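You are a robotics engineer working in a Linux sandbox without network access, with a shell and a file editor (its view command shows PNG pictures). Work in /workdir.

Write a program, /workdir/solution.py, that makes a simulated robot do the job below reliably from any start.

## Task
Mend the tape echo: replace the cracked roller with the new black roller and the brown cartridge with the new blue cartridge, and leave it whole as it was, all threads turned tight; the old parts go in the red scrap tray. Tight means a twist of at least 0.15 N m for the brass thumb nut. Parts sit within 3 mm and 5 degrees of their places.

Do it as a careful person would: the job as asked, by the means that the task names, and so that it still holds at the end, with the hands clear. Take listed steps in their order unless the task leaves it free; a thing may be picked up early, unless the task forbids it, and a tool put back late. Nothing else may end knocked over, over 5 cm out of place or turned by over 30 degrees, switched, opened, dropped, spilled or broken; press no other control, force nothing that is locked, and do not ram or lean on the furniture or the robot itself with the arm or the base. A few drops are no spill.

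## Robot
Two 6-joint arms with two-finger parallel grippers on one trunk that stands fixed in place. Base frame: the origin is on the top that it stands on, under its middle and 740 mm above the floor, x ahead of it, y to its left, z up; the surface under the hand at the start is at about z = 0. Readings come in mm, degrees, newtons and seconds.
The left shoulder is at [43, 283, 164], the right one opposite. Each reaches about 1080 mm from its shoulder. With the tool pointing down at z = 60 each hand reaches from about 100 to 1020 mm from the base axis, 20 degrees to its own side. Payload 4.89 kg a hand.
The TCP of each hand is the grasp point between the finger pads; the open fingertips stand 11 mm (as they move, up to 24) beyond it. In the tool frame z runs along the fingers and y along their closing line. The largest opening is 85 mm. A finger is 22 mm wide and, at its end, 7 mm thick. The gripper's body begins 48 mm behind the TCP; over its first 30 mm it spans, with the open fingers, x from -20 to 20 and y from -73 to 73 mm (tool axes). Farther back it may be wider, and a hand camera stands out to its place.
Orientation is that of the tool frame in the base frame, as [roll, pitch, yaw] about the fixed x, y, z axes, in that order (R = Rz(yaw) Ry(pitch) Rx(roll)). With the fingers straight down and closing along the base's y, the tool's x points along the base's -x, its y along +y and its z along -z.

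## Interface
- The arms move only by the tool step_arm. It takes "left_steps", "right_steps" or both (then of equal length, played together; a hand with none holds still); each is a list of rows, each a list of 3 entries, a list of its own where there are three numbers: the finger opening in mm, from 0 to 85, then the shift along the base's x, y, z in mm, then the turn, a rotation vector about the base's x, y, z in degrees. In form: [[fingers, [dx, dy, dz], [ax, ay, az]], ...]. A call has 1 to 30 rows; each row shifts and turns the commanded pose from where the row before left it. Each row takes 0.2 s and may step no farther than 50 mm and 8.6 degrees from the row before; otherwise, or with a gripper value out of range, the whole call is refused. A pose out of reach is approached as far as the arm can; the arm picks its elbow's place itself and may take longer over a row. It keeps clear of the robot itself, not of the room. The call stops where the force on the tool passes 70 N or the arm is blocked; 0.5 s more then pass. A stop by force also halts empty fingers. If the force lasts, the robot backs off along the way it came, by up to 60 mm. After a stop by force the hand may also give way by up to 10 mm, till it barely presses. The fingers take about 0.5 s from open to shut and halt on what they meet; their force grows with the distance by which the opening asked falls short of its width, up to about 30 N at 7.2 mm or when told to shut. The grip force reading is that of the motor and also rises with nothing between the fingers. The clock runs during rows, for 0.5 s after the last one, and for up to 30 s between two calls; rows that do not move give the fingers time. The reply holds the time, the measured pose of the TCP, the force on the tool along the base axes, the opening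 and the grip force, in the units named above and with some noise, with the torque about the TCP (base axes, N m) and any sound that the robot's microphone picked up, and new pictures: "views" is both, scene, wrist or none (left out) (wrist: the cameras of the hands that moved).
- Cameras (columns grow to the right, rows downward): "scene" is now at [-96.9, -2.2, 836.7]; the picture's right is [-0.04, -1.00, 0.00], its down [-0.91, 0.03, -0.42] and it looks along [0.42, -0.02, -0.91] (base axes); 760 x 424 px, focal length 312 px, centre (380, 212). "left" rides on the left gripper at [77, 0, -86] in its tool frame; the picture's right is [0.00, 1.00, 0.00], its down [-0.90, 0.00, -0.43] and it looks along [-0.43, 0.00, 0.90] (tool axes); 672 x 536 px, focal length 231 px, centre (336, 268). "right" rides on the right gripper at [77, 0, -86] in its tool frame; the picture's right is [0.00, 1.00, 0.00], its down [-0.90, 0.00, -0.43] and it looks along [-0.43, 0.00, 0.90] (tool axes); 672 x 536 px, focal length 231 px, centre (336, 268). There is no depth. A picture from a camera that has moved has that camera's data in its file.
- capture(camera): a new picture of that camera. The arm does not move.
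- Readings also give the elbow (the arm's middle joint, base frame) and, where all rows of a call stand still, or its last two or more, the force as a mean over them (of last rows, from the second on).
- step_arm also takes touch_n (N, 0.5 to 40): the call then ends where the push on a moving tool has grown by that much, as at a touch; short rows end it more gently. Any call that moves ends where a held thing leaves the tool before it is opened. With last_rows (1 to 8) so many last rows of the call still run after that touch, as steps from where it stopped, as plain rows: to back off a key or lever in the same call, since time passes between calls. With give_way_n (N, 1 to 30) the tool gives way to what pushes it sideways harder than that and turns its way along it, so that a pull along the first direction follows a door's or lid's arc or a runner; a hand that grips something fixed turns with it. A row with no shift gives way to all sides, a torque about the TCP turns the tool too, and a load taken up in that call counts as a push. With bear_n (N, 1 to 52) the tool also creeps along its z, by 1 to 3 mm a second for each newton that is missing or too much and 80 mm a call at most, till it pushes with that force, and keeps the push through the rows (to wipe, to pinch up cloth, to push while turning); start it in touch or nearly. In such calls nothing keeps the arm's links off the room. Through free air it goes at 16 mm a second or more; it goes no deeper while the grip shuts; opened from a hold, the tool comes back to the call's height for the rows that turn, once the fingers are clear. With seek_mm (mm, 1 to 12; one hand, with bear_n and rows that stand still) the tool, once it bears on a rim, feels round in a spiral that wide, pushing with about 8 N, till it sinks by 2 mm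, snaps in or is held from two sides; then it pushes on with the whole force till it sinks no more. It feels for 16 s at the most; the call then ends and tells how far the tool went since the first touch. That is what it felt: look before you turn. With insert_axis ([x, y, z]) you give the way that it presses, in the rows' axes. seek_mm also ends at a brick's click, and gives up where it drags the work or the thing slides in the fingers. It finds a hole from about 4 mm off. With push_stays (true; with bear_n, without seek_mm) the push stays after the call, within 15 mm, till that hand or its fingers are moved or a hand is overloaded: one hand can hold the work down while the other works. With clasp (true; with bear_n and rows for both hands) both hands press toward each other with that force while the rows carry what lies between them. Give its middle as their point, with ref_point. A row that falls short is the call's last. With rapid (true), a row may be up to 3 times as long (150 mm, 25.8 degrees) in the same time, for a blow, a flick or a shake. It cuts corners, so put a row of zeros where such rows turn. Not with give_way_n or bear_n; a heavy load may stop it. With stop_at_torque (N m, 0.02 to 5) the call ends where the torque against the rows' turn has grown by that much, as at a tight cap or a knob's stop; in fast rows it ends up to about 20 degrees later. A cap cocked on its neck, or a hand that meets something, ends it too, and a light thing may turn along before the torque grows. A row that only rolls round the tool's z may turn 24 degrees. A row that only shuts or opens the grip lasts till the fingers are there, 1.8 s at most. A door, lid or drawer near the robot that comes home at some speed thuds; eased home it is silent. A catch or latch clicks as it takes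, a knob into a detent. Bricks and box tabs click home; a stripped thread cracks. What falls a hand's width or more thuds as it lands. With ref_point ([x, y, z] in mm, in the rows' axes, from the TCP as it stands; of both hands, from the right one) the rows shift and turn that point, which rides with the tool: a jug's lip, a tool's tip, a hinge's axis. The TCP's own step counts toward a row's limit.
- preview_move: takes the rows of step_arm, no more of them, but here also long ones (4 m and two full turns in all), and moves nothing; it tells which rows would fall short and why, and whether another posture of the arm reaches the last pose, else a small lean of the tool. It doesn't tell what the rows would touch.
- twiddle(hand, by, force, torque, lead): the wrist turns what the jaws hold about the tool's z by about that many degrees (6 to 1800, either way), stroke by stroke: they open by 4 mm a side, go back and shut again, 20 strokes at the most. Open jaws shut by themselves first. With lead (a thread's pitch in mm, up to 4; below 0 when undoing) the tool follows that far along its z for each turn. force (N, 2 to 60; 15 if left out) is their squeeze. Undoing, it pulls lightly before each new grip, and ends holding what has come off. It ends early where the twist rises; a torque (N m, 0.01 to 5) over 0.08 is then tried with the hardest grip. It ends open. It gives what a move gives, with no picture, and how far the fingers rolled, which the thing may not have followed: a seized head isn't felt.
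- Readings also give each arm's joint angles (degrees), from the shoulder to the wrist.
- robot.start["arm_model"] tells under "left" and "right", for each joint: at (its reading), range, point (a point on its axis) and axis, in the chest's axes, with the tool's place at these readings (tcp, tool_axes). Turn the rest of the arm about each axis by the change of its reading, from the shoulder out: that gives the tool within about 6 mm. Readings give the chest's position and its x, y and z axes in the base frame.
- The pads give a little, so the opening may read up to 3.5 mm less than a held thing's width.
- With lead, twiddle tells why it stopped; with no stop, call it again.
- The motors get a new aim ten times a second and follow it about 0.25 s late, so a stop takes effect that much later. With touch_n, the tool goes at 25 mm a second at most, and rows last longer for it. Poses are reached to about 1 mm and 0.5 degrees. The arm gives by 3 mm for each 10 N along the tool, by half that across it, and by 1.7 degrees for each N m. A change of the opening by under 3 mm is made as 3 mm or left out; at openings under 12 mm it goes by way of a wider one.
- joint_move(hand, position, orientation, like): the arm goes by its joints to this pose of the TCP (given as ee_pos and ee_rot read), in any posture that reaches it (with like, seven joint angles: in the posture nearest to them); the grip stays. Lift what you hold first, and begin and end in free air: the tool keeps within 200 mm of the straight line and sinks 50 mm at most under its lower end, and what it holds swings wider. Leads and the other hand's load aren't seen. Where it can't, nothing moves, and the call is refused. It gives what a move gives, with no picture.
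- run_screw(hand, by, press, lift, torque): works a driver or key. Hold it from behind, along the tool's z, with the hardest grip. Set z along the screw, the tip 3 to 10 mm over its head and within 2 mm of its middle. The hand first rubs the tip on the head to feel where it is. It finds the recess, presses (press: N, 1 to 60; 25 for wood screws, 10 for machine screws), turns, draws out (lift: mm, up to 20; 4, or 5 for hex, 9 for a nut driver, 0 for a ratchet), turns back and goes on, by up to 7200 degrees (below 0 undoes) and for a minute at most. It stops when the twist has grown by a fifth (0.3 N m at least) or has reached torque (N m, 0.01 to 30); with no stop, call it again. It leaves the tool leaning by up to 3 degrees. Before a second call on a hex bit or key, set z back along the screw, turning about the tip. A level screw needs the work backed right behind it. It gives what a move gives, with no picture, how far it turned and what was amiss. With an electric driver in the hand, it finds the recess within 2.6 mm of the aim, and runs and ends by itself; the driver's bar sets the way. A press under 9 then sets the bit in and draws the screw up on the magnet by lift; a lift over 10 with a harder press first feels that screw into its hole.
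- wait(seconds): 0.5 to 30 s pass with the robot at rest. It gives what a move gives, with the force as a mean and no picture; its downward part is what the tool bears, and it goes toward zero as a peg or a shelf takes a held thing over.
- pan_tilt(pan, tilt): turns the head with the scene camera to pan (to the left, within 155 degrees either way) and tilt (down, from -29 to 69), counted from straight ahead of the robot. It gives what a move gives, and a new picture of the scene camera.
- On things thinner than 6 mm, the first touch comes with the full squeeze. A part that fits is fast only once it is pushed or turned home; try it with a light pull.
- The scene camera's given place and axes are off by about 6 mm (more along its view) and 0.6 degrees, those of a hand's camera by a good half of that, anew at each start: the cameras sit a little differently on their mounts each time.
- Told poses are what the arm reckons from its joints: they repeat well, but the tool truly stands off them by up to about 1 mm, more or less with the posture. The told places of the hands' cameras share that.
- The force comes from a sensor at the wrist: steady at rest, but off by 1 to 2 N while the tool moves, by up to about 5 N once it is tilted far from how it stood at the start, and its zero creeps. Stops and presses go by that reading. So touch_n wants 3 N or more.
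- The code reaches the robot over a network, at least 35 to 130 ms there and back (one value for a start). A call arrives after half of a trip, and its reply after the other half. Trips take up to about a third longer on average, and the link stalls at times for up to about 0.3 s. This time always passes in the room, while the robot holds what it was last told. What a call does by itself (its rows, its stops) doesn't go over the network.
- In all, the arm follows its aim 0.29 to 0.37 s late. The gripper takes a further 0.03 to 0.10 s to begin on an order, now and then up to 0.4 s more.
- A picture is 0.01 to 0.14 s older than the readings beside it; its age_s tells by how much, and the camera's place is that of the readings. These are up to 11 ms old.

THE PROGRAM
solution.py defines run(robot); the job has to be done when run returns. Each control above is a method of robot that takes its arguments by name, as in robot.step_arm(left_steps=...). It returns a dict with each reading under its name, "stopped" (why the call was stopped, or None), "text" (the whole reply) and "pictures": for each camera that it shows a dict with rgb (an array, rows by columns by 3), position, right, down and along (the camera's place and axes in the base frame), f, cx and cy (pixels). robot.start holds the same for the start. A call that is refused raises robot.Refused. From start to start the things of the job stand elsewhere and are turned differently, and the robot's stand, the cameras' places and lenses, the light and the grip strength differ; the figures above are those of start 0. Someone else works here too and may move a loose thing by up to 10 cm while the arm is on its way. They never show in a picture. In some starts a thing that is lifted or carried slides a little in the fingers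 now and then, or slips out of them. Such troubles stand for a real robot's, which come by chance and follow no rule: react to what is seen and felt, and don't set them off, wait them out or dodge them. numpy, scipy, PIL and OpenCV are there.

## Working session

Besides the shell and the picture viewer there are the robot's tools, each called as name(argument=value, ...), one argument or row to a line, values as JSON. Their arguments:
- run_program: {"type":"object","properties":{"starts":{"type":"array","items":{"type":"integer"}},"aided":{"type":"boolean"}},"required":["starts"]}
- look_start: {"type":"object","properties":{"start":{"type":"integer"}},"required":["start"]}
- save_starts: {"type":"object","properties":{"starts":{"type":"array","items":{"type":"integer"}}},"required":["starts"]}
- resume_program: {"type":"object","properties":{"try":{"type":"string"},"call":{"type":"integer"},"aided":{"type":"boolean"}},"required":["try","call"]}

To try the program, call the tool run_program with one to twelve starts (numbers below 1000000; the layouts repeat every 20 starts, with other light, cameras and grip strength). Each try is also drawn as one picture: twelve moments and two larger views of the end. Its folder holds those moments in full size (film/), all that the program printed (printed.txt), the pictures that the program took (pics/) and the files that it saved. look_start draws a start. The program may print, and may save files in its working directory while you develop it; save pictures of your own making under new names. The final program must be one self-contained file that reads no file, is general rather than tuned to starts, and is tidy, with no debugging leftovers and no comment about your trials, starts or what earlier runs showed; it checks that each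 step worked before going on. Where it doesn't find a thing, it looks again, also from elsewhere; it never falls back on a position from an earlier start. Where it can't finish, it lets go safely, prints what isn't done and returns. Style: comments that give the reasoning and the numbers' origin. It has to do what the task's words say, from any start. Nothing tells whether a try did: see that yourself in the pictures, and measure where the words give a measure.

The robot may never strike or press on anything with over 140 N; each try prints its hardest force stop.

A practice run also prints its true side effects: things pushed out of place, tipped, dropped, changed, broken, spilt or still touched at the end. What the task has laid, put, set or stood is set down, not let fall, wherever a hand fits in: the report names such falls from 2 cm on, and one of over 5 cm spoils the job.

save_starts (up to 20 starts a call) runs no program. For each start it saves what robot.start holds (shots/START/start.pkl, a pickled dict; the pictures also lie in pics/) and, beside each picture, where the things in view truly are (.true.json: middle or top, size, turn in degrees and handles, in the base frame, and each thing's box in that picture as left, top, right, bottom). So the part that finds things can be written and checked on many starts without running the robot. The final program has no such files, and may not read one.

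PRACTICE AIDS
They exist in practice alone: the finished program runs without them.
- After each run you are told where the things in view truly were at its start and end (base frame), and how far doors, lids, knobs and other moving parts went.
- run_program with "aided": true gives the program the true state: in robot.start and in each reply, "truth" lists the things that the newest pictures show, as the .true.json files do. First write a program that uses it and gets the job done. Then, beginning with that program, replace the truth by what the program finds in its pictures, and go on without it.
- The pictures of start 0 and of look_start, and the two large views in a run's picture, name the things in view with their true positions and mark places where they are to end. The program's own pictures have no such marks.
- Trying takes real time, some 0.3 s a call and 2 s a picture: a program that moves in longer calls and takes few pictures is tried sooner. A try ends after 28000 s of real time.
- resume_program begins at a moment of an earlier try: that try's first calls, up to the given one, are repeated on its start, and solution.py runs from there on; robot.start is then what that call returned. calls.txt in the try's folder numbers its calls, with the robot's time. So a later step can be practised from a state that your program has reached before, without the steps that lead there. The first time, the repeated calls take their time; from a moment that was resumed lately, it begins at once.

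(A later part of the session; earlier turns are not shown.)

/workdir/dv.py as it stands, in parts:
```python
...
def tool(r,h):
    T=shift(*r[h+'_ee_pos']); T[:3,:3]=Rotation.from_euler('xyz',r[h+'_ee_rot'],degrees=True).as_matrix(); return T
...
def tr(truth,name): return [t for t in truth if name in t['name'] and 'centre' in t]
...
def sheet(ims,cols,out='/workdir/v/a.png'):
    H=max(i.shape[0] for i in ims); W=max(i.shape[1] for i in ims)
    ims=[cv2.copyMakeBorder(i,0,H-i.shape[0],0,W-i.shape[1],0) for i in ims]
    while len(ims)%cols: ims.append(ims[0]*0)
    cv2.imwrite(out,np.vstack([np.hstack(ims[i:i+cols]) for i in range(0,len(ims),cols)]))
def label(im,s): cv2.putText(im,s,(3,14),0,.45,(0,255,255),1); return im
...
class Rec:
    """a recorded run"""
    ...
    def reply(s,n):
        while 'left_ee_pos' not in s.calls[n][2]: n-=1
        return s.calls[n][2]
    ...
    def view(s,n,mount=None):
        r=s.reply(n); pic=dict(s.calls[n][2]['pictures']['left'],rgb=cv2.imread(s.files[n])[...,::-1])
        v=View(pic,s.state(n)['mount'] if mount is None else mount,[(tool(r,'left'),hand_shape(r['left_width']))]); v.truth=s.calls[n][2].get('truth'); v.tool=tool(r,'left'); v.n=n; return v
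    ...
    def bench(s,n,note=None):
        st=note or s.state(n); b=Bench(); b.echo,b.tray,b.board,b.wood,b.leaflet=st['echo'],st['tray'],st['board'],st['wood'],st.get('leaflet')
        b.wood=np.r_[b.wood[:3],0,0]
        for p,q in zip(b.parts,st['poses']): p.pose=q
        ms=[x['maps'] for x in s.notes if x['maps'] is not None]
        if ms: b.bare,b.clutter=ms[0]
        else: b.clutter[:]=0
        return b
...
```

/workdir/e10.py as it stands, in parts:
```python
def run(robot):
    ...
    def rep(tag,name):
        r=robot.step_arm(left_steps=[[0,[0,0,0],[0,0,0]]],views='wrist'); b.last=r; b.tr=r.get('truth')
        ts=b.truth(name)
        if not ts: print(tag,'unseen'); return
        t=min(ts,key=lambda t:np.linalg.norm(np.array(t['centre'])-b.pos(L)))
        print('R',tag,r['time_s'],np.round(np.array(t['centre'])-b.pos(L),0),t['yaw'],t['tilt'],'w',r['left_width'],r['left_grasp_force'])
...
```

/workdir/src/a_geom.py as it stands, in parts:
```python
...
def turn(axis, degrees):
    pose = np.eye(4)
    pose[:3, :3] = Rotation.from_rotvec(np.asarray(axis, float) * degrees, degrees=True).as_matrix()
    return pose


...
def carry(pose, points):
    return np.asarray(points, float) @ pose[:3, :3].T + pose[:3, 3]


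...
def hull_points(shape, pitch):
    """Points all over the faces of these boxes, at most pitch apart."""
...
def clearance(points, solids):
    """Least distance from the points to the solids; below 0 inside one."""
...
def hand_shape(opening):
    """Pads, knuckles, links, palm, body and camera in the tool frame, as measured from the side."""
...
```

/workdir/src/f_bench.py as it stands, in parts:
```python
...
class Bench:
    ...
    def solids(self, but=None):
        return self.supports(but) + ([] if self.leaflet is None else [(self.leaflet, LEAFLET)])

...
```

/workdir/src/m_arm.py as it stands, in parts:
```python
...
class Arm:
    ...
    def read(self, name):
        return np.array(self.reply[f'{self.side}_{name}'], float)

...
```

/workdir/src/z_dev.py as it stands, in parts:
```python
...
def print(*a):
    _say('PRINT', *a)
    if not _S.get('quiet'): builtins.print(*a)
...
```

```bash
cd /workdir; cat src/p_job.py; cat dv.py lg.sh idtest.py ed.py
```

```text
# ---------------------------------------------------------------------------------------------
# The job
# ---------------------------------------------------------------------------------------------

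class Mender(Hand):
    PITCH = 0.8  # of the studs' thread, mm
    STROKE = 320  # degrees that the wrist rolls between two grips on a nut
    TIGHT = 0.25  # N m: well over the 0.15 asked for, well under what would hurt the thread

    # ----- getting ready

    def survey(self):
        """Clear the idle arm away, and find the echo, the tray, the board and the free table."""
        arm, bench, idle = self.arm, self.bench, Arm(self.robot, 'right')
        for limb in (idle, arm):
            limb.go(raised(limb.aim, 470 - limb.aim[2, 3]))
        idle.swing_to(-145, 520)  # pointing back and outward, its shoulder is farthest from the work
        views = self.overview(self.HIGH)
        if not views:
            raise Setback('the hand gets no view of the table')
        bench.read_wood(views)
        bench.find_leaflet(views)
        if not bench.find_echo(views) and not bench.find_echo(self.overview(self.LOW)):
            raise Lost('the tape echo is not to be seen')
        for part in (bench.cover, *bench.nuts):
            part.pose = bench.seat(part)
        bench.map_table(views)
        self.calibrate()
        for view in views:
            view.pose = view.told @ arm.mount
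        bench.find_leaflet(views)
        bench.find_tray(views)
        bench.find_board(views)
        for part in (bench.cartridges[1], bench.rollers[1]):
            self.search(part, views, bench.board if bench.board is not None else bench.echo)
        bench.map_table(views)

    def calibrate(self):
        """Measure the camera's seat on the hand, and the echo's pose, from pictures all round it."""
        bench, views = self.bench, []
        for x, y, z, yaw, pitch in ((10, -30, 215, -90, 0), (50, 0, 240, 0, 0), (-10, 0, 205, 0, -20),
                                    (70, 0, 205, 0, 20), (20, 0, 185, 0, 0), (10, 30, 215, 90, 0)):
            tool = bench.echo @ standing((x, y, z), yaw) @ turn(Y, pitch) @ DOWN
            views += self.look_from(self.cleared(tool))
        echo, found = bench.fit_closed_echo(views, bench.echo, [6, 6, 1, 0.01, 0.01, 2],
                                            (12, 10, 8, 6, 4, 3, 2, 2, 1.5, 1.5), [4, 4, 4, 1, 1, 1])
        note('calibrate', 'echo', found, echo, untwist(inv(views[0].told) @ views[0].pose))
        if found < 0.6:
            raise Setback('the tape echo does not match its pictures')
        bench.echo, self.arm.mount = echo, inv(views[0].told) @ views[0].pose
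        for part in (bench.cover, *bench.nuts, bench.cap, bench.rollers[0], bench.cartridges[0]):
            part.pose = bench.seat(part)

    def attempt(self, step):
        """Do a step, and begin it afresh after a setback."""
        for _ in range(7):
            try:
                return step()
            except Lost:
                raise
            except Setback as setback:
                print(f'Trying again: {setback}.')
                self.recover()
        raise Setback('too many setbacks')

    def recover(self):
        """Get back to an empty hand in free air."""
        if self.held and self.arm.read('width') > self.held.kind.width - 6:
            try:
                self.draw(10)
                return self.park()
            except Setback:
                pass
        if self.held:
            self.held.pose = self.arm.pose @ self.hold
            ground = height_map(self.bench.supports(self.held))[cell_of(self.held.pose[:3, 3])]
            self.held.pose[2, 3] = min(self.held.pose[2, 3], ground + self.held.kind.foot)
            self.held = None
            self.arm.fingers(min(85, round(float(self.arm.read('width'))) + 12))
        self.arm.run(self.arm.line(self.arm.aim, self.arm.aim @ shift(z=-30), 10))

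    # ----- the nuts

    def grip_for_strokes(self, nut, way):
        """Grip a nut on its stud with the wrist at the start of a stroke; way is 1 to undo, -1 to do up."""
        nut.pose = standing(nut.pose[:3, 3], heading(self.bench.echo))
        roll = self.arm.solve(nut.pose @ NUT.grip())[5] * self.arm.axes[5, 2]
        self.grasp(nut, NUT.grip(-way * self.STROKE / 2 - roll), NUT.width, 38)

    def stroke(self, way, **options):
        """Roll the wrist through one stroke, following the thread."""
        start, shares = self.arm.aim, np.arange(1, 15) / 14
        return self.arm.run([raised(start, way * share * self.PITCH * self.STROKE / 360)
                             @ turn(Z, -way * share * self.STROKE) for share in shares], **options)

    def swing_back(self, nut, way, side_load):
        """Open, roll back to the start of a stroke, and grip again.

        The hand also gives way to the mean side load of the last stroke (the arm yields 0.15 mm
        a newton), so that it comes to turn about the stud's true axis and does not shove the echo.
        """
        start = shift(*np.clip(0.1 * side_load[:2], -0.6, 0.6)) @ self.arm.aim
        nut.pose, self.held = start @ self.hold, None
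        back = [start @ turn(Z, way * share * self.STROKE) for share in np.arange(15) / 14]
        self.arm.follow(back, [36] * len(back))
        self.close_on(nut, NUT.width)

    def pulls_free(self):
        """Whether the gripped nut follows a light pull; on its thread it holds back by 3 N a mm."""
        arm, gripped = self.arm, self.arm.aim
        at_rest = arm.read('contact_force')[2]
        for up in (2.5, 5):
            arm.follow([raised(gripped, up)] * 3)
            if at_rest - arm.read('contact_force')[2] > 2.5:
                arm.follow([gripped] * 2)
                return False
        return True

    def unscrew(self, nut):
        """Turn a nut till it is free, and lift it off its stud. The thread is 5 mm long."""
        self.grip_for_strokes(nut, 1)
        for _ in range(12):
            load = self.arm.read('contact_force')
            if self.stroke(1):
                raise Setback('the nut could not be turned')
            load = (load + self.arm.read('contact_force')) / 2
            if (self.arm.aim @ self.hold)[2, 3] > nut.seat[2, 3] + 3.5 and self.pulls_free():
                return self.draw(16, 12)
            self.swing_back(nut, 1, load)
        raise Setback('the nut does not come free')

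    def on_stud(self, nut):
        aside, up, askew = self.bench.offset(nut)
        return aside < 3.5 and up < 12 and askew < 15

    def remove_nut(self, nut):
        self.locate(nut)
        if self.on_stud(nut):
            self.unscrew(nut)
        elif self.on_table(nut):
            return
        else:
            self.take(nut)
            self.draw(20)
        self.park()
        self.locate(nut)

    def fit_nut(self, nut):
        """Start a nut on its stud, run it down and tighten it."""
        self.locate(nut)
        if not self.on_stud(nut):
            self.take(nut)
            self.draw(15)
            self.insert(nut, 14, 5.5, 6)
            self.let_go()
            self.locate(nut)
            if not self.on_stud(nut):
                raise Setback('the nut is not on its stud')
        self.grip_for_strokes(nut, -1)
        for _ in range(12):
            load = self.arm.read('contact_force')
            if self.stroke(-1, stop_at_torque=0.1):
                break
            self.swing_back(nut, -1, (load + self.arm.read('contact_force')) / 2)
        nut.pose, self.held = self.arm.aim @ self.hold, None
        self.arm.fingers(36)
        self.arm.go(self.bench.seat(nut) @ NUT.grip())
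        for _ in range(3):
            stopped = self.arm.twiddle(by=200, force=30, torque=self.TIGHT, lead=self.PITCH)
            if 'rose to the torque asked' in stopped:
                break
        else:
            raise Setback('the nut does not get tight')
        self.arm.fingers(38)
        self.verify_seated(nut, 1.5)

    # ----- the other parts

    def on_table(self, part):
        """Whether a part lies on the table, clear of the echo."""
        points = carry(part.pose, part.kind.points)
        return points[:, 2].min() < 12 and clearance(points, [(self.bench.echo, ECHO)]) > 3

    def lift_out(self, part):
        """Take a part, and draw it clear of any post, stud or bracket."""
        self.take(part)
        on_echo = part.pose[2, 3] > DECK
        self.draw(52 if on_echo and part.kind is COVER else 24 if on_echo else 15, 40 if part.kind is CAP else 20)

    def remove(self, part):
        self.locate(part)
        if not self.on_table(part):
            self.lift_out(part)
            self.park()
            self.locate(part)

    def look_at_tray(self):
        bench = self.bench
        if bench.tray is None or not bench.find_tray(self.close_views(bench.tray[:3, 3], 70, 140, 1)):
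            if not any(bench.find_tray(self.overview(places)) for places in (self.HIGH, self.LOW)):
                raise Lost('the scrap tray is not to be seen')

    def in_tray(self, part):
        """Whether a part lies low down between the tray's walls, going by fresh pictures of both."""
        self.locate(part)
        if part.pose[2, 3] > DECK:
            return False
        self.look_at_tray()
        points = carry(inv(self.bench.tray) @ part.pose, part.kind.points)
        return (abs(points[:, :2]) < (60, 75)).all() and points[:, 2].min() < 12

    def place_in_tray(self):
        """The tool's pose that lays the held part in the tray: the roller at one end, to leave room."""
        bench = self.bench
        local = carry(inv(bench.tray), CELLS)
        empty = (abs(local[..., :2]) < (56, 71)).all(2) & (bench.heights(self.held) <= TRAY_FLOOR)
        if self.held.kind.is_round and bench.cartridges[0].pose[2, 3] > DECK:
            empty &= local[..., 1] * np.sign(carry(inv(bench.tray), bench.echo[:3, 3])[1]) > 10
        tool = self.landing(empty, TRAY_FLOOR, 6)
        if tool is None:
            raise Setback('there is no room in the tray')
        return tool

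    def scrap(self, part):
        bench = self.bench
        if bench.tray is None:
            self.look_at_tray()
        if not self.in_tray(part):
            self.lift_out(part)
            tool = self.place_in_tray()
            self.travel(raised(tool, 30))
            tray, found = fit([self.look()], tray_edges, bench.tray, FLAT, (8, 6, 4, 3, 2), bench.supports())
            note('tray', 'red scrap tray', found, tray, untwist(inv(bench.tray) @ tray))
            if found < 0.3 or norm((tray - bench.tray)[:2, 3]) > 6:
                self.look_at_tray()
                tool = self.place_in_tray()
            self.set_down(tool)
            if not self.in_tray(part):
                raise Setback(f'the {part.name} is not in the tray')

    def insert(self, part, entry, rest, force):
        """Lower the held part to its seat; it can meet a rim from entry mm above, and ends at rest mm."""
        arm, bench = self.arm, self.bench
        self.travel(raised(bench.seat(part) @ inv(self.hold), entry + 12))
        view = self.look()
        self.check_hold(view)
        self.check_echo([view], part)
        goal = bench.seat(part) @ inv(self.hold)
        if angle(goal[:3, 2], -Z) > 16 or abs(self.hold[0, 3]) > 9:
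            raise Setback('it has shifted too far in the fingers')
        arm.go(raised(goal, entry + 5))
        short = self.feel(raised(goal, rest - 3), 4, 5)
        note('insert', part.name, short - 3, arm.pose @ self.hold)
        if short > 3 + 2.5:
            stopped = arm.run([arm.aim] * 3, bear_n=force, seek_mm=4, insert_axis=[0, 0, -1])
            short = (arm.pose[2, 3] - goal[2, 3]) - rest + 3
            note('seek', part.name, short - 3, arm.pose @ self.hold)
            if short > 3 + 3 or 'left the tool' in (stopped or ''):
                raise Setback('it does not go in')

    def is_seated(self, part, height):
        aside, up, askew = self.bench.offset(part)
        return aside < 2.2 and -4 < up < height and askew < 3.5

    def verify_seated(self, part, height):
        self.locate(part)
        note('seated', part.name, 0, part.pose, self.bench.offset(part))
        if not self.is_seated(part, height):
            raise Setback('it does not sit in its place')

    def install(self, part):
        self.locate(part)
        if not self.is_seated(part, 2):
            self.lift_out(part)
            self.insert(part, 17 if part.kind is COVER else 22 if part.kind.is_round else 8, 0, 6)
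            self.let_go()
            self.verify_seated(part, 2)

    def fit_cap(self, cap):
        """Start the cap on the post, then press it home with the shut fingertips."""
        self.locate(cap)
        aside, up, askew = self.bench.offset(cap)
        if aside > 2.5 or up > 5 or askew > 10:
            self.lift_out(cap)
            self.insert(cap, 8, 2.3, 8)
            self.let_go()
        top = self.bench.seat(cap) @ shift(z=CAP.shape[0, 1, 2] + fingertip(0)) @ DOWN
        self.travel(raised(top, 15), 0)
        short = self.feel(raised(top, -18), 40, 99)
        note('press', cap.name, short, self.arm.pose)
        self.arm.go(raised(top, 25), pace=10)
        self.verify_seated(cap, 1.5)

    # ----- all of it

    def steps(self):
        """Each step first looks whether it is done already, so doing one again is a check on it."""
        bench = self.bench
        (old_roller, new_roller), (old_cartridge, new_cartridge) = bench.rollers, bench.cartridges
        plan = [*(('take off', self.remove_nut, nut) for nut in bench.nuts),
                ('take off', self.remove, bench.cover), ('pull off', self.remove, bench.cap),
                ('scrap', self.scrap, old_roller), ('fit', self.install, new_roller),
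                ('click on', self.fit_cap, bench.cap),
                ('scrap', self.scrap, old_cartridge), ('fit', self.install, new_cartridge),
                ('put on', self.install, bench.cover), *(('tighten', self.fit_nut, nut) for nut in bench.nuts),
                ('check on', self.scrap, old_roller), ('check on', self.scrap, old_cartridge)]
        return [('find the things', self.survey)] + [
            (f'{verb} the {part.name}', functools.partial(step, part)) for verb, step, part in plan]

    def withdraw(self):
        self.recover()
        self.arm.run(self.arm.line(self.arm.aim, raised(self.arm.aim, max(0, 380 - self.arm.aim[2, 3])), 40))


def run(robot):
    mender = Mender(robot)
    to_do = mender.steps()
    try:
        while to_do:
            mender.attempt(to_do[0][1])
            note('done', to_do[0][0])
            to_do.pop(0)
        print('The tape echo is mended, and the old parts are in the tray.')
    except (Setback, robot.Refused) as setback:
        print(f'Stopped: {setback}. Not done: ' + '; '.join(name for name, _ in to_do) + '.')
    mender.withdraw()
"""offline helpers"""
import pickle,glob,sys,os
for _f in sorted(glob.glob('/workdir/src/[a-y]_*.py')): exec(compile(open(_f).read(),_f,'exec'))
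np.set_printoptions(precision=2,suppress=True,linewidth=170)
def load(f): return pickle.load(open(f if f.endswith('pkl') else f+'.pkl','rb'))
def tool(r,h):
    T=shift(*r[h+'_ee_pos']); T[:3,:3]=Rotation.from_euler('xyz',r[h+'_ee_rot'],degrees=True).as_matrix(); return T
def oldview(f,mount=np.eye(4)):
    d=load(f); r=d['read']; bl=[]
    for h in ('left','right'):
        if norm(d['pic']['position']-r[h+'_ee_pos'])<130: bl=[(tool(r,h),hand_shape(r[h+'_width']))]
    v=View(d['pic'],mount,bl); v.truth=d['truth']; v.read=r; v.name=f; return v
def tr(truth,name): return [t for t in truth if name in t['name'] and 'centre' in t]
def echo_true(truth):
    t=tr(truth,'green tape')[0]; return standing(t['centre'][:2]+[0],t['yaw']+90)
def draw(view,model,pose,solids=(),sc=3,crop=None,reach=2,im=None):
    if im is None: im=cv2.resize((255*(np.clip(view.rgb,0,255)[...,::-1]/255)**.8).astype('u1'),None,fx=sc,fy=sc,interpolation=cv2.INTER_CUBIC)
    rows,off,con,gain=match(view,model,pose,reach,solids); px=view.project(carry(pose,rows[:,:3]))
    for p,o,c in zip(px,off,con):
        ok=c>EDGE_SEEN and abs(o)<1
        cv2.circle(im,tuple(np.round((p+.5)*sc-.5).astype(int).tolist()),1,(0,255,0) if ok else (255,0,255),-1)
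    if crop:
        c=np.round(view.project(pose[:3,3])*sc).astype(int); im=cv2.getRectSubPix(im,(crop,crop),(float(c[0]),float(c[1])))
    return im[::-1,::-1].copy()
def sheet(ims,cols,out='/workdir/v/a.png'):
    H=max(i.shape[0] for i in ims); W=max(i.shape[1] for i in ims)
    ims=[cv2.copyMakeBorder(i,0,H-i.shape[0],0,W-i.shape[1],0) for i in ims]
    while len(ims)%cols: ims.append(ims[0]*0)
    cv2.imwrite(out,np.vstack([np.hstack(ims[i:i+cols]) for i in range(0,len(ims),cols)]))
def label(im,s): cv2.putText(im,s,(3,14),0,.45,(0,255,255),1); return im
def refine(sets,make,par,fixed=(),iters=8,reaches=None,verbose=True):
    """sets: list of dict(views,pose,slack,mslack,solids(fn)); make(par)->model. Joint fit of the model's numbers."""
    keys=[k for k in par if k not in fixed]; n=len(keys)
    for it in range(iters):
        reach=(reaches or [4,3,3,2,2,2,1.5,1.5,1.5,1.5])[it]
        A=np.eye(n)/9; b=np.zeros(n); model=make(par); rs=[]
        for S in sets:
            sol=S.get('solids',lambda P:[])
            S['pose'],S['q']=fit(S['views'],model,S['pose'],S['slack'],(reach,)*2,sol(S['pose']),S.get('mslack'))
            pose=S['pose']; N=np.zeros((n+12,n+12)); N[n:,n:]=np.diag(1/np.r_[S['slack'],S.get('mslack') or [1e-4]*6]**2); g=np.zeros(n+12)
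            for v in S['views']:
                eye=carry(inv(pose),v.eye); base=model(eye); vis=v.sees(carry(pose,base[:,:3]),sol(pose))
                rows,off,con,gain=match(v,model,pose,reach,sol(pose)); tc=inv(v.pose)@pose; own=gain@tc[:3,:3]; J=[]
                if not len(rows): continue
                for k in keys:
                    m=make({**par,k:par[k]+1e-4})(eye)
                    J.append((((m-base)[vis,:3]/1e-4)*own).sum(1) if m.shape==base.shape else 0*off)
                J=np.c_[np.clip(np.array(J).T,-50,50),own,np.radians(np.cross(rows[:,:3],own)),-gain,-np.radians(np.cross(carry(tc,rows[:,:3]),gain))]
                w=np.clip(con/EDGE_SEEN-.5,0,1)/(1+(off/(.4*reach))**2); N+=J.T*w@J; g+=J.T*w@off; rs.append(off[con>EDGE_SEEN])
            K=N[:n,n:]@inv(N[n:,n:]); A+=N[:n,:n]-K@N[n:,:n]; b+=g[:n]-K@g[n:]
        d=np.linalg.solve(A,b); par={**par,**{k:par[k]+x for k,x in zip(keys,d)}}
    if verbose: print({k:round(float(x),2) for k,x in par.items()},'median |res|',np.median(abs(np.concatenate(rs))).round(3))
    return par
def note(*a): pass
class Rec:
    """a recorded run"""
    def __init__(s,run):
        s.dir='/workdir/runs/'+run; s.calls=[]; s.notes=[]; f=open(s.dir+'/rec.pkl','rb')
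        while True:
            try: e=pickle.load(f)
            except Exception: break
            if e[0]=='note': s.notes.append({**e[1],**e[2]})
            else: s.calls.append(e)
        s.caps=[i for i,c in enumerate(s.calls) if c[0]=='capture']
        s.files=dict(zip(s.caps,[f for f in sorted(glob.glob(s.dir+'/pics/*_left.png'),key=lambda f:int(os.path.basename(f).split('_')[0])) if '/000_' not in f]))
    def reply(s,n):
        while 'left_ee_pos' not in s.calls[n][2]: n-=1
        return s.calls[n][2]
    def state(s,n): return ([x for x in s.notes if x['n']>=n] or s.notes[-1:])[0]
    def view(s,n,mount=None):
        r=s.reply(n); pic=dict(s.calls[n][2]['pictures']['left'],rgb=cv2.imread(s.files[n])[...,::-1])
        v=View(pic,s.state(n)['mount'] if mount is None else mount,[(tool(r,'left'),hand_shape(r['left_width']))]); v.truth=s.calls[n][2].get('truth'); v.tool=tool(r,'left'); v.n=n; return v
    def last(s,n,k): return [s.view(i) for i in [c for c in s.caps if c<=n][-k:]]
    def bench(s,n,note=None):
        st=note or s.state(n); b=Bench(); b.echo,b.tray,b.board,b.wood,b.leaflet=st['echo'],st['tray'],st['board'],st['wood'],st.get('leaflet')
        b.wood=np.r_[b.wood[:3],0,0]
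        for p,q in zip(b.parts,st['poses']): p.pose=q
        ms=[x['maps'] for x in s.notes if x['maps'] is not None]
        if ms: b.bare,b.clutter=ms[0]
        else: b.clutter[:]=0
        return b
def part_of(b,name): return [p for p in b.parts if p.name==name][0]
#!/bin/bash
# lg.sh run [from to]: compact log
sed -e 's/stopped in row \([0-9]*\) (left hand): /R\1 /' -e 's/the force on the tool changed by as much as was asked.*/TOUCH/' -e 's/\[-\?1\(80\.0\|79\.[0-9]\), -\?0\.[0-9], \([-0-9.]*\)\]/y\2/' -e 's/, /,/g' -e 's/preview left hand would fall short: row [0-9,]* (row/pv/' -e 's/; short by.*//' -e 's/  */ /g' -e 's/ tilt 0.0//' /workdir/runs/$1/log.txt | awk -v a=${2:-0} -v b=${3:-99999} '{n=($1=="*")?$2:$1; if(n+0>0) c=n+0; p=($2=="pv"); if(c>=a&&c<=b&&!(p&&q)) print; q=p}' | cut -c1-170
"""idtest.py pattern runs...: identify again on the recorded close views"""
exec(open('/workdir/dv.py').read())
import time
KEY={'red cap':'roller cap','new roller':'black roller','cover':'head cover'}; OFF={'nut':-1.6,'head cover':-20.4,'roller cap':.5}
pat=sys.argv[1]
for run in sys.argv[2:]:
    R=Rec(run)
    for k,x in enumerate(R.notes):
        if x['tag']!='inspect' or not any(q in x['name'] for q in pat.split(',')): continue
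        n=x['n']; b=R.bench(n,x); p=part_of(b,x['name']); V=R.last(n,2); key='nut' if 'nut' in p.name else KEY.get(p.name,p.name)
        if b.board is None or x['n']<62:
            H=[R.view(i,x['mount']) for i in R.caps[:3]]; b.find_board(H)
        ts=[t for v in V for t in tr(v.truth or [],key)]
        mid=np.mean([v.tool[:3,3] for v in V],0); t=min(ts,key=lambda t:norm((t['centre']-mid)[:2])) if ts else None
        near=t is not None and norm((t['centre']-mid)[:2])<90
        guess=shift(*(np.array(t['centre'])+(4,-3,4))) if near else shift(*mid[:2],10)
        if near and norm(guess[:3,3]-b.seat(p)[:3,3])<9: guess=b.seat(p)
        t0=time.time(); l,P=b.identify(V,p,guess); dt=time.time()-t0
        e=(carry(P,OFF.get(key,0)*Z)-t['centre']).round(1) if t else None
        print(run[9:],n,p.name,'near' if near else 'ABSENT','old %.2f new %.2f'%(x['score'],l),'tilt %.0f/%s'%(tilt(P),t and t['tilt']),e,'z',round(P[2,3]),'%.1fs'%dt)
"""tiny edit helpers"""
def sub(f,old,new,n=1):
    p='/workdir/src/'+f; s=open(p).read(); assert old in s,(f,old[:60]); open(p,'w').write(s.replace(old,new) if n==0 else s.replace(old,new,n))
def between(f,a,b,new):
    p='/workdir/src/'+f; s=open(p).read(); i=s.index(a); j=len(s) if b is None else s.index(b,i+1); open(p,'w').write(s[:i]+new+s[j:])
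```

View /workdir/v/a.png

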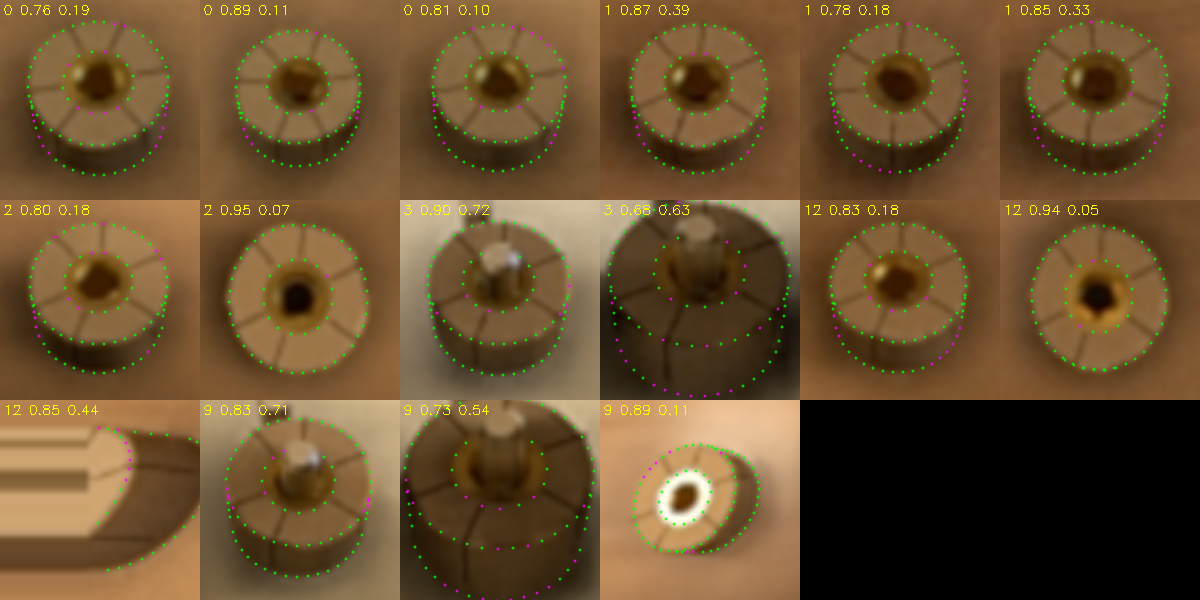

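```bash
cd /workdir; ./lg.sh 027_start1 92 150 | cut -c1-150
```

```text
93 t169 step 11 [276.8,-150.7,188.3] y180.0 F [0.3,0.4,0.3] w 85.2 
96 t172 step 10 [276.7,-150.6,188.2] y120.0 F [0.0,0.1,0.4] w 85.2 
 * 97 inspect right thumb nut 0.90 [ 277.4 -151.2 123.7] yaw -12.5 | err [ 0.4 -0.2 0.1] t0 y-102.0
 * 97 echo echo 0.96 [268.4 -62.3 -0.5] yaw -12.5 | err [ 0.4 -0.3 -0.5] t0 y-102.0 [ 0.29 -0.35 -0. -0. -0. -0.01]
99 t178 step 22 [277.1,-150.8,182.5] y-36.4 F [0.3,-0.5,0.2] w 37.9 
 * 100 confirm right thumb nut 0.82 [ 277.7 -151.3 123.7] yaw -12.5 | err [ 0.7 -0.3 0.1] t0 y-102.0
101 t179 step 2 [277.3,-150.9,174.2] y-36.4 F [0.4,0.7,0.5] w 37.9 
102 t181 step 9 touch_n=6 [277.9,-151.2,142.1] y-36.4 F [0.4,0.1,0.8] w 37.9 
 * 103 confirm right thumb nut 0.89 [ 277.4 -151.1 123.8] yaw -12.5 | err [ 0.4 -0.1 0.2] t0 y-102.0
104 t183 step 3 [277.6,-151.6,142.3] y-36.3 F [-1.2,-2.6,1.0] w 24.0 
105 t187 step 14 [277.2,-151.9,142.9] y-76.5 F [-2.2,-3.0,-0.2] w 24.0 
106 t191 step 15 [277.7,-151.7,142.6] y-36.5 F [-0.1,0.8,0.3] w 36.4 
107 t192 step 3 [277.5,-151.9,142.8] y-36.4 F [-0.8,0.1,1.2] w 24.0 
108 t196 step 14 [277.1,-151.6,143.5] y-76.3 F [-2.1,0.3,0.9] w 24.0 
109 t200 step 15 [277.2,-151.2,143.0] y-36.7 F [0.0,-0.2,0.0] w 36.4 
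110 t201 step 3 [276.9,-151.1,143.6] y-36.6 F [0.0,-1.2,0.2] w 24.8 
111 t205 step 14 [276.7,-151.3,144.3] y-76.5 F [0.5,-0.3,-0.1] w 24.0 
112 t209 step 15 [277.1,-151.5,143.8] y-36.7 F [0.1,0.2,0.6] w 36.4 
113 t210 step 3 [277.0,-151.5,144.1] y-36.6 F [0.1,0.3,1.6] w 24.0 
114 t214 step 14 [276.8,-151.5,144.8] y-76.5 F [-0.1,-0.5,0.0] w 24.0 
115 t218 step 15 [277.0,-151.8,144.4] y-36.6 F [0.0,0.1,0.3] w 36.4 
116 t219 step 3 [277.2,-151.6,144.8] y-36.6 F [-0.2,0.0,0.2] w 24.0 
117 t223 step 14 [277.1,-151.8,145.6] y-76.6 F [-0.1,0.4,0.1] w 24.0 
118 t224 step 3 [277.1,-151.8,145.6] y-76.6 F [0.8,-0.5,-8.7] w 24.0 
119 t225 step 2 [277.1,-151.8,145.6] y-76.6 F [-0.1,0.9,0.0] w 24.0 
120 t229 step 15 [277.2,-151.7,145.5] y-36.4 F [0.4,0.1,1.0] w 36.4 
121 t231 step 3 [277.3,-151.6,145.6] y-36.4 F [1.0,0.7,1.2] w 24.0 
122 t234 step 14 [277.1,-151.6,146.4] y-76.7 F [0.0,0.4,0.7] w 24.0 
123 t236 step 3 [277.1,-151.6,146.4] y-76.7 F [0.4,-0.4,-5.6] w 24.0 
124 t237 step 2 [277.1,-151.6,146.4] y-76.7 F [-0.2,0.9,0.4] w 24.0 
125 t241 step 15 [277.7,-152.0,146.2] y-36.6 F [-0.1,0.3,0.7] w 36.4 
126 t242 step 3 [277.8,-151.9,146.4] y-36.5 F [0.4,0.6,1.3] w 24.0 
127 t246 step 14 [277.2,-151.9,147.0] y-76.5 F [-0.1,-0.3,0.6] w 24.0 
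128 t247 step 3 [277.2,-151.7,148.8] y-76.6 F [0.0,0.0,0.2] w 24.0 
129 t248 step 3 [277.0,-151.8,151.9] y-76.6 F [0.2,0.3,-0.6] w 24.0 
130 t250 step 4 touch_n=12 [277.2,-151.7,167.9] y-76.6 F [0.6,0.1,-0.3] w 24.0 
133 t255 step 18 [368.3,-276.3,42.1] y-179.9 F [0.0,0.8,0.4] w 24.0 
134 t257 step 6 touch_n=4 [368.7,-275.9,26.1] y-179.9 F [0.1,0.3,1.6] w 24.0 R6 TOUCH
135 t258 step 3 [368.7,-276.0,26.1] y-179.9 F [0.3,0.1,0.9] w 36.4 
136 t260 step 4 [368.3,-275.7,66.2] y-179.9 F [-0.4,0.7,-0.2] w 36.4 
138 t261 step 4 [368.3,-275.9,73.9] y179.6 F [-0.2,0.6,-0.2] w 85.2 
141 t265 step 12 [368.2,-275.9,73.7] y-120.1 F [0.1,0.3,0.5] w 85.2 
 * 142 inspect right thumb nut 0.90 [ 369.6 -275.7 8.3] yaw 0.1 | err [ 0.6 0.3 -0.3] t0 y-158.0
 * 142 done take off the right thumb nut 
144 t268 step 12 [294.9,-67.7,217.3] y179.7 F [-0.2,-0.2,0.3] w 85.2 
147 t271 step 10 [294.9,-67.9,216.9] y-119.9 F [0.5,0.2,0.0] w 85.2 
 * 148 inspect cover 0.94 [302. -64.6 136. ] tilt 5.3 yaw 171.0 | err [ 0.7 0.5 -0.3] t5 y-99.0
 * 148 echo echo 0.96 [270.9 -60. -0.5] yaw -10.9 | err [ 0.9 -0. -0.5] t0 y-101.0 [ 1.94 2.74 0. -0. 0. 1.54]
```

```bash
cd /workdir; cat > /tmp/a.py <<'E'
exec(open('/workdir/dv.py').read())
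R=Rec('027_start1')
ims=[]
for n in R.caps:
    if 96<n<153:
        v=R.view(n); t=tr(v.truth or [],'head cover'); e=tr(v.truth or [],'green tape')
        print(n,t and (t[0]['centre'],t[0]['tilt'],t[0]['yaw']),e and (e[0]['centre'],e[0]['yaw']))
        ims.append(label(cv2.resize(v.rgb[::-1,::-1,::-1].astype('u1'),None,fx=.6,fy=.6),str(n)))
sheet(ims[:8],4)
E
python3 /tmp/a.py; ./lg.sh 027_start1 148 175 | cut -c1-150; ls runs/027_start1 runs/027_start1/film
```

```text
97 ([295.0, -68.0, 107.0], 0, -102.0) ([268.0, -62.0, 65.0], -102.0)
100 ([295.0, -68.0, 107.0], 0, -102.0) ([268.0, -62.0, 65.0], -102.0)
103 ([295.0, -68.0, 107.0], 0, -102.0) ([268.0, -62.0, 65.0], -102.0)
139 ([295.0, -68.0, 107.0], 0, -102.0) ([268.0, -62.0, 65.0], -102.0)
142 ([295.0, -68.0, 107.0], 0, -102.0) ([268.0, -62.0, 65.0], -102.0)
145 ([301.0, -67.0, 116.0], 5, -99.0) ([270.0, -60.0, 65.0], -101.0)
148 ([301.0, -67.0, 116.0], 5, -99.0) ([270.0, -60.0, 65.0], -101.0)
152 ([301.0, -67.0, 116.0], 5, -99.0) ([270.0, -60.0, 65.0], -101.0)
 * 148 inspect cover 0.94 [302. -64.6 136. ] tilt 5.3 yaw 171.0 | err [ 0.7 0.5 -0.3] t5 y-99.0
 * 148 echo echo 0.96 [270.9 -60. -0.5] yaw -10.9 | err [ 0.9 -0. -0.5] t0 y-101.0 [ 1.94 2.74 0. -0. 0. 1.54]
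151 t275 step 6 [302.5,-59.5,192.2] [179.9,-5.2,-99.4] F [-0.4,0.0,-0.1] w 35.5 
 * 152 confirm cover 0.96 [302.2 -64.5 135.9] tilt 5.3 yaw 171.1 | err [ 0.9 0.6 -0.4] t5 y-99.0
153 t276 step 2 [302.6,-59.8,183.8] [180.0,-5.2,-98.9] F [-0.1,0.1,0.2] w 35.5 
154 t278 step 8 touch_n=6 [302.1,-62.7,152.4] [179.9,-5.2,-98.9] F [0.8,-0.1,0.4] w 35.5 
 * 155 confirm cover 0.92 [301.8 -64.6 135.9] tilt 5.3 yaw 171.1 | err [ 0.6 0.6 -0.4] t5 y-99.0
156 t280 step 3 [302.1,-62.7,152.4] [180.0,-5.2,-98.9] F [0.3,-0.2,0.9] w 22.1 
157 t282 step 4 touch_n=25.0 [301.8,-62.3,167.2] [179.9,-5.2,-98.9] F [-0.1,-0.1,-1.6] w 22.1 
160 t289 step 30 [423.5,388.5,96.1] y-120.0 F [0.8,-0.2,-0.5] w 22.1 
161 t290 step 2 [423.4,388.6,80.2] y-120.0 F [0.3,-0.4,-0.6] w 22.1 
162 t292 step 6 touch_n=4 [424.3,388.7,63.4] y-120.0 F [0.1,-0.3,0.7] w 22.1 R6 TOUCH
163 t294 step 3 [424.3,388.7,63.3] y-120.0 F [-0.1,-0.4,0.7] w 33.6 
164 t295 step 4 [423.7,388.5,103.9] y-120.0 F [-0.2,0.0,-0.3] w 33.6 
166 t298 step 10 [423.5,388.3,137.1] y179.7 F [0.1,0.2,0.3] w 85.2 
169 t301 step 10 [423.6,388.4,137.1] y-120.2 F [0.0,-0.1,-0.3] w 85.2 
 * 170 inspect cover 0.97 [424.2 388.4 46.8] yaw -29.9 | err [ 0.2 0.4 -0.6] t0 y-120.0
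173 t305 step 14 [423.2,388.5,102.6] y149.9 F [-0.3,0.2,0.7] w 35.2 
 * 174 confirm cover 0.93 [424.1 388.1 46.8] yaw -29.9 | err [ 0.1 0.1 -0.6] t0 y-120.0
175 t306 step 2 [423.5,388.0,94.9] y150.0 F [-0.2,0.4,1.1] w 35.2 
runs/027_start1:
calls.txt
film
film.png
log.txt
pics
printed.txt
rec.pkl
solution.py

runs/027_start1/film:
00_0s.png
01_29s.png
02_60s.png
03_86s.png
04_113s.png
05_148s.png
06_201s.png
07_255s.png
08_315s.png
09_390s.png
10_487s.png
11_574s.png
```

```bash
cd /workdir; cat > /tmp/a.py <<'E'
exec(open('/workdir/dv.py').read())
R=Rec('027_start1'); b=R.bench(142,[x for x in R.notes if x['n']==142][0])
T=tool(R.reply(142),'left')
for g,s,r in R.calls[144][1]['left_steps']:
    T[:3,3]+=s; T[:3,:3]=turn(r,1)[:3,:3]@T[:3,:3]
    print(T[:3,3].round(),'clear %.0f'%clearance(carry(T,hull_points(hand_shape(85),7)),b.solids()))
print(R.calls[144][2]['text'][-700:])
E
python3 /tmp/a.py; cat runs/027_start1/printed.txt | head -20
```

```text
[ 368. -276.   98.] clear 29
[ 368. -276.   98.] clear 29
[ 360. -253.  113.] clear 23
[ 352. -230.  113.] clear 10
[ 344. -207.  132.] clear 6
[ 336. -184.  163.] clear 29
[ 328. -161.  154.] clear 27
[ 320. -138.  170.] clear 28
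[ 312. -114.  186.] clear 43
[304. -92. 202.] clear 59
[295. -68. 217.] clear 80
[295. -68. 217.] clear 80
left_contact_force: [-0.2, -0.2, 0.3]
left_wrist_torque: [0.03, -0.02, -0.05]
left_width: 85.2
left_grasp_force: 0.1
left_joint angles: [50.1, 7.3, 0.0, 101.5, 108.7, 90.2, 49.8]
left_elbow: [88.9, 374.0, 586.0]
right_ee_pos: [-365.7, -718.3, 469.7]
right_ee_rot: [-179.9, -0.1, 37.7]
right_contact_force: [0.2, -1.1, 0.3]
right_wrist_torque: [0.18, 0.03, 0.0]
right_width: 85.2
right_grasp_force: 0.1
right_joint angles: [-159.9, 4.1, 0.0, 67.4, 71.5, 90.1, -17.5]
right_elbow: [34.0, -437.0, 588.0]
left joints allow a turn about the tool's z of: [220.0, -120.0]
chest position: [-0.0, -0.2, 163.9]
chest axes: [[1.0, 0.0001, 0.0], [-0.0001, 1.0, 0.0], [0.0, 0.0, 1.0]]
head pan, tilt: [-4.3, 64.5]
Trying again: there is no room in the tray.
Trying again: the cracked roller has moved.
Trying again: the red cap has moved.
Trying again: the red cap has moved.
Trying again: the red cap has moved.
Trying again: the red cap has moved.
Trying again: the red cap has moved.
Trying again: the red cap has moved.
Trying again: the red cap has moved.
Stopped: too many setbacks. Not done: click on the red cap; scrap the brown cartridge; fit the blue cartridge; put on the cover; tighten the left thumb nut; tighten the right thumb nut; check on the cracked roller; check on the brown cartridge.
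```

```bash
cd /workdir; grep -n "come free" runs/027_start9/log.txt; n=$(grep -B1 "come free" runs/027_start9/log.txt | head -1 | cut -d' ' -f1); ./lg.sh 027_start9 $((n-44)) $((n+22)) | cut -c1-120
```

```text
113:PRINT Trying again: the nut does not come free.
 * 100 inspect right thumb nut 0.89 [ 274.2 -144.1 124.2] yaw 2.3 | err [ 1.2 -0.1 0.6] t0 y-88.0
 * 100 echo echo 0.93 [242.9 -60.4 0.1] yaw 2.2 | err [ 0.9 -0.4 0.1] t0 y-88.0 [-0.9 -0.27 0. 0. 0. -0.04]
102 t194 step 30 [274.6,-144.8,183.3] y11.0 F [-0.7,-0.9,0.1] w 38.4 
103 t196 step 7 [274.6,-144.8,182.5] y-36.3 F [0.4,-0.5,0.0] w 38.4 
 * 104 confirm right thumb nut 0.94 [ 274.2 -144. 124.2] yaw 2.2 | err [1.2 0. 0.6] t0 y-88.0
105 t198 step 2 [274.6,-144.1,174.6] y-36.3 F [-0.5,-1.1,0.2] w 38.4 
106 t200 step 8 touch_n=6 [274.5,-144.2,142.7] y-36.3 F [-0.3,-0.5,0.9] w 38.4 
 * 107 confirm right thumb nut 0.91 [ 273.8 -144.1 124.2] yaw 2.2 | err [ 0.8 -0.1 0.6] t0 y-88.0
108 t202 step 3 [274.0,-144.8,143.0] y-36.2 F [-2.4,-2.5,1.6] w 25.7 
109 t206 step 14 [273.4,-144.9,143.7] y-76.5 F [-3.2,-3.1,-0.2] w 24.0 
110 t210 step 15 [273.9,-144.7,143.3] y-36.4 F [-1.1,-0.4,0.1] w 36.0 
111 t211 step 3 [273.8,-144.7,143.7] y-36.5 F [-1.5,-0.5,1.5] w 24.0 
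112 t215 step 14 [273.5,-144.9,144.5] y-76.3 F [-3.1,-0.4,0.1] w 24.0 
113 t219 step 15 [273.7,-144.6,143.5] y-36.3 F [-0.2,-1.8,-0.3] w 36.0 
114 t220 step 3 [273.8,-144.8,143.9] y-36.4 F [0.1,-2.7,0.5] w 24.0 
115 t224 step 14 [273.5,-145.0,144.6] y-76.5 F [-3.9,-3.5,-0.4] w 24.0 
116 t228 step 15 [273.5,-144.8,144.5] y-36.4 F [-0.7,-0.5,0.0] w 36.0 
117 t230 step 3 [273.7,-144.7,144.8] y-36.5 F [0.9,0.5,0.8] w 24.0 
118 t233 step 14 [273.3,-144.9,145.5] y-76.6 F [0.4,-0.4,0.0] w 24.0 
119 t237 step 15 [273.3,-145.0,145.4] y-36.5 F [-0.3,-0.7,-0.8] w 36.0 
120 t239 step 3 [273.6,-144.6,145.6] y-36.5 F [1.4,1.5,0.7] w 24.0 
121 t242 step 14 [273.3,-144.9,146.0] y-76.3 F [-0.9,-0.1,-0.1] w 24.0 
122 t246 step 15 [273.4,-145.0,145.8] y-36.5 F [-0.1,-0.5,-0.6] w 36.0 
123 t248 step 3 [273.7,-144.8,146.1] y-36.7 F [1.0,1.3,-0.1] w 24.0 
124 t251 step 14 [273.6,-145.0,146.7] y-76.5 F [-0.3,0.2,-0.8] w 24.0 
125 t255 step 15 [273.6,-144.7,146.7] y-36.5 F [-0.3,-0.4,-0.4] w 36.0 
126 t257 step 3 [273.8,-144.5,146.9] y-36.5 F [1.1,1.0,0.0] w 24.0 
127 t261 step 14 [273.7,-144.9,147.6] y-76.5 F [-1.1,-0.7,-0.9] w 24.0 
128 t265 step 15 [273.7,-144.9,147.4] y-36.3 F [-0.9,0.2,-0.2] w 36.0 
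129 t266 step 3 [273.7,-144.9,147.4] y-36.4 F [-0.6,0.4,0.1] w 24.0 
130 t270 step 14 [273.7,-144.9,148.1] y-76.3 F [-0.9,-2.0,-0.2] w 24.0 
131 t274 step 15 [273.8,-145.1,148.1] y-36.2 F [-1.2,-0.2,-0.2] w 36.0 
132 t275 step 3 [273.8,-145.0,148.1] y-36.3 F [-0.7,0.3,-0.2] w 24.0 
133 t279 step 14 [273.7,-145.3,148.3] y-76.7 F [0.0,-0.8,-0.6] w 24.0 
134 t283 step 15 [273.7,-144.9,148.6] y-36.3 F [-0.7,-0.2,-0.7] w 36.0 
135 t284 step 3 [273.7,-144.9,148.5] y-36.3 F [-0.4,-0.3,-0.7] w 24.5 
136 t288 step 14 [273.7,-144.5,149.1] y-76.4 F [-1.4,-1.0,-0.1] w 24.5 
137 t292 step 15 [273.2,-144.6,149.4] y-36.5 F [-0.9,-0.4,-0.5] w 36.5 
138 t293 step 3 [273.2,-144.6,149.3] y-36.6 F [-1.0,-0.7,-0.8] w 24.0 
139 t297 step 14 [273.3,-144.7,150.1] y-76.6 F [-1.0,-1.4,-1.0] w 24.0 
140 t301 step 15 [273.4,-144.9,150.1] y-36.4 F [-0.5,-0.8,-0.6] w 36.0 
141 t302 step 3 [273.5,-144.8,150.1] y-36.5 F [-0.6,-0.6,-0.7] w 24.0 
142 t306 step 14 [273.2,-145.1,150.7] y-76.5 F [-1.2,-0.4,-0.8] w 24.0 
143 t310 step 15 [273.3,-145.2,150.8] y-36.4 F [-0.3,-0.4,-0.3] w 36.5 
144 t311 step 3 [273.3,-145.1,150.7] y-36.5 F [0.1,0.5,-0.3] w 24.5 
PRINT Trying again: the nut does not come free.
145 t313 step 3 touch_n=25.0 [273.0,-145.6,161.1] y-36.5 F [0.0,-0.9,-1.3] w 24.5 
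148 t320 step 30 [380.4,-129.3,90.1] y-176.0 F [-1.0,-0.7,-0.3] w 24.5 
149 t323 step 12 [415.1,-123.7,47.6] [-179.0,-1.2,-105.2] F [-0.3,-0.9,-1.0] w 24.0 
150 t325 step 6 touch_n=4 [415.7,-124.0,30.1] [-179.0,-1.2,-105.3] F [-0.4,-0.4,0.2] w 24.0 R6 TOUCH
151 t326 step 3 [415.7,-124.0,30.1] [-179.0,-1.2,-105.2] F [-0.6,0.0,-0.3] w 36.5 
152 t328 step 4 [415.0,-123.3,70.3] [-179.0,-1.2,-105.2] F [-0.8,-0.3,-0.6] w 36.5 
154 t331 step 13 [415.7,-123.6,71.6] y-179.8 F [-0.3,-0.8,-0.4] w 85.2 
157 t333 step 6 [415.8,-123.6,71.7] y-119.9 F [-0.6,-0.8,-0.4] w 85.2 
 * 158 inspect right thumb nut 0.89 [ 417.2 -123.8 8.4] yaw 74.7 | err [ 1.2 0.2 -0.2] t0 y6.0
 * 158 done take off the right thumb nut 
160 t337 step 11 [271.0,-59.1,217.6] y-179.8 F [-0.3,-1.0,-0.8] w 85.2 
163 t340 step 10 [271.0,-59.4,217.3] y-119.6 F [-0.9,-0.6,-0.2] w 85.2 
 * 164 inspect cover 0.95 [271.1 -59. 127.4] yaw 2.3 | err [ 1.1 0. -0. ] t0 y-88.0
 * 164 echo echo 0.95 [243.2 -60.1 0.1] yaw 2.2 | err [ 1.2 -0.1 0.1] t0 y-88.0 [ 0.35 0.26 0. 0. -0. 0.02]
```

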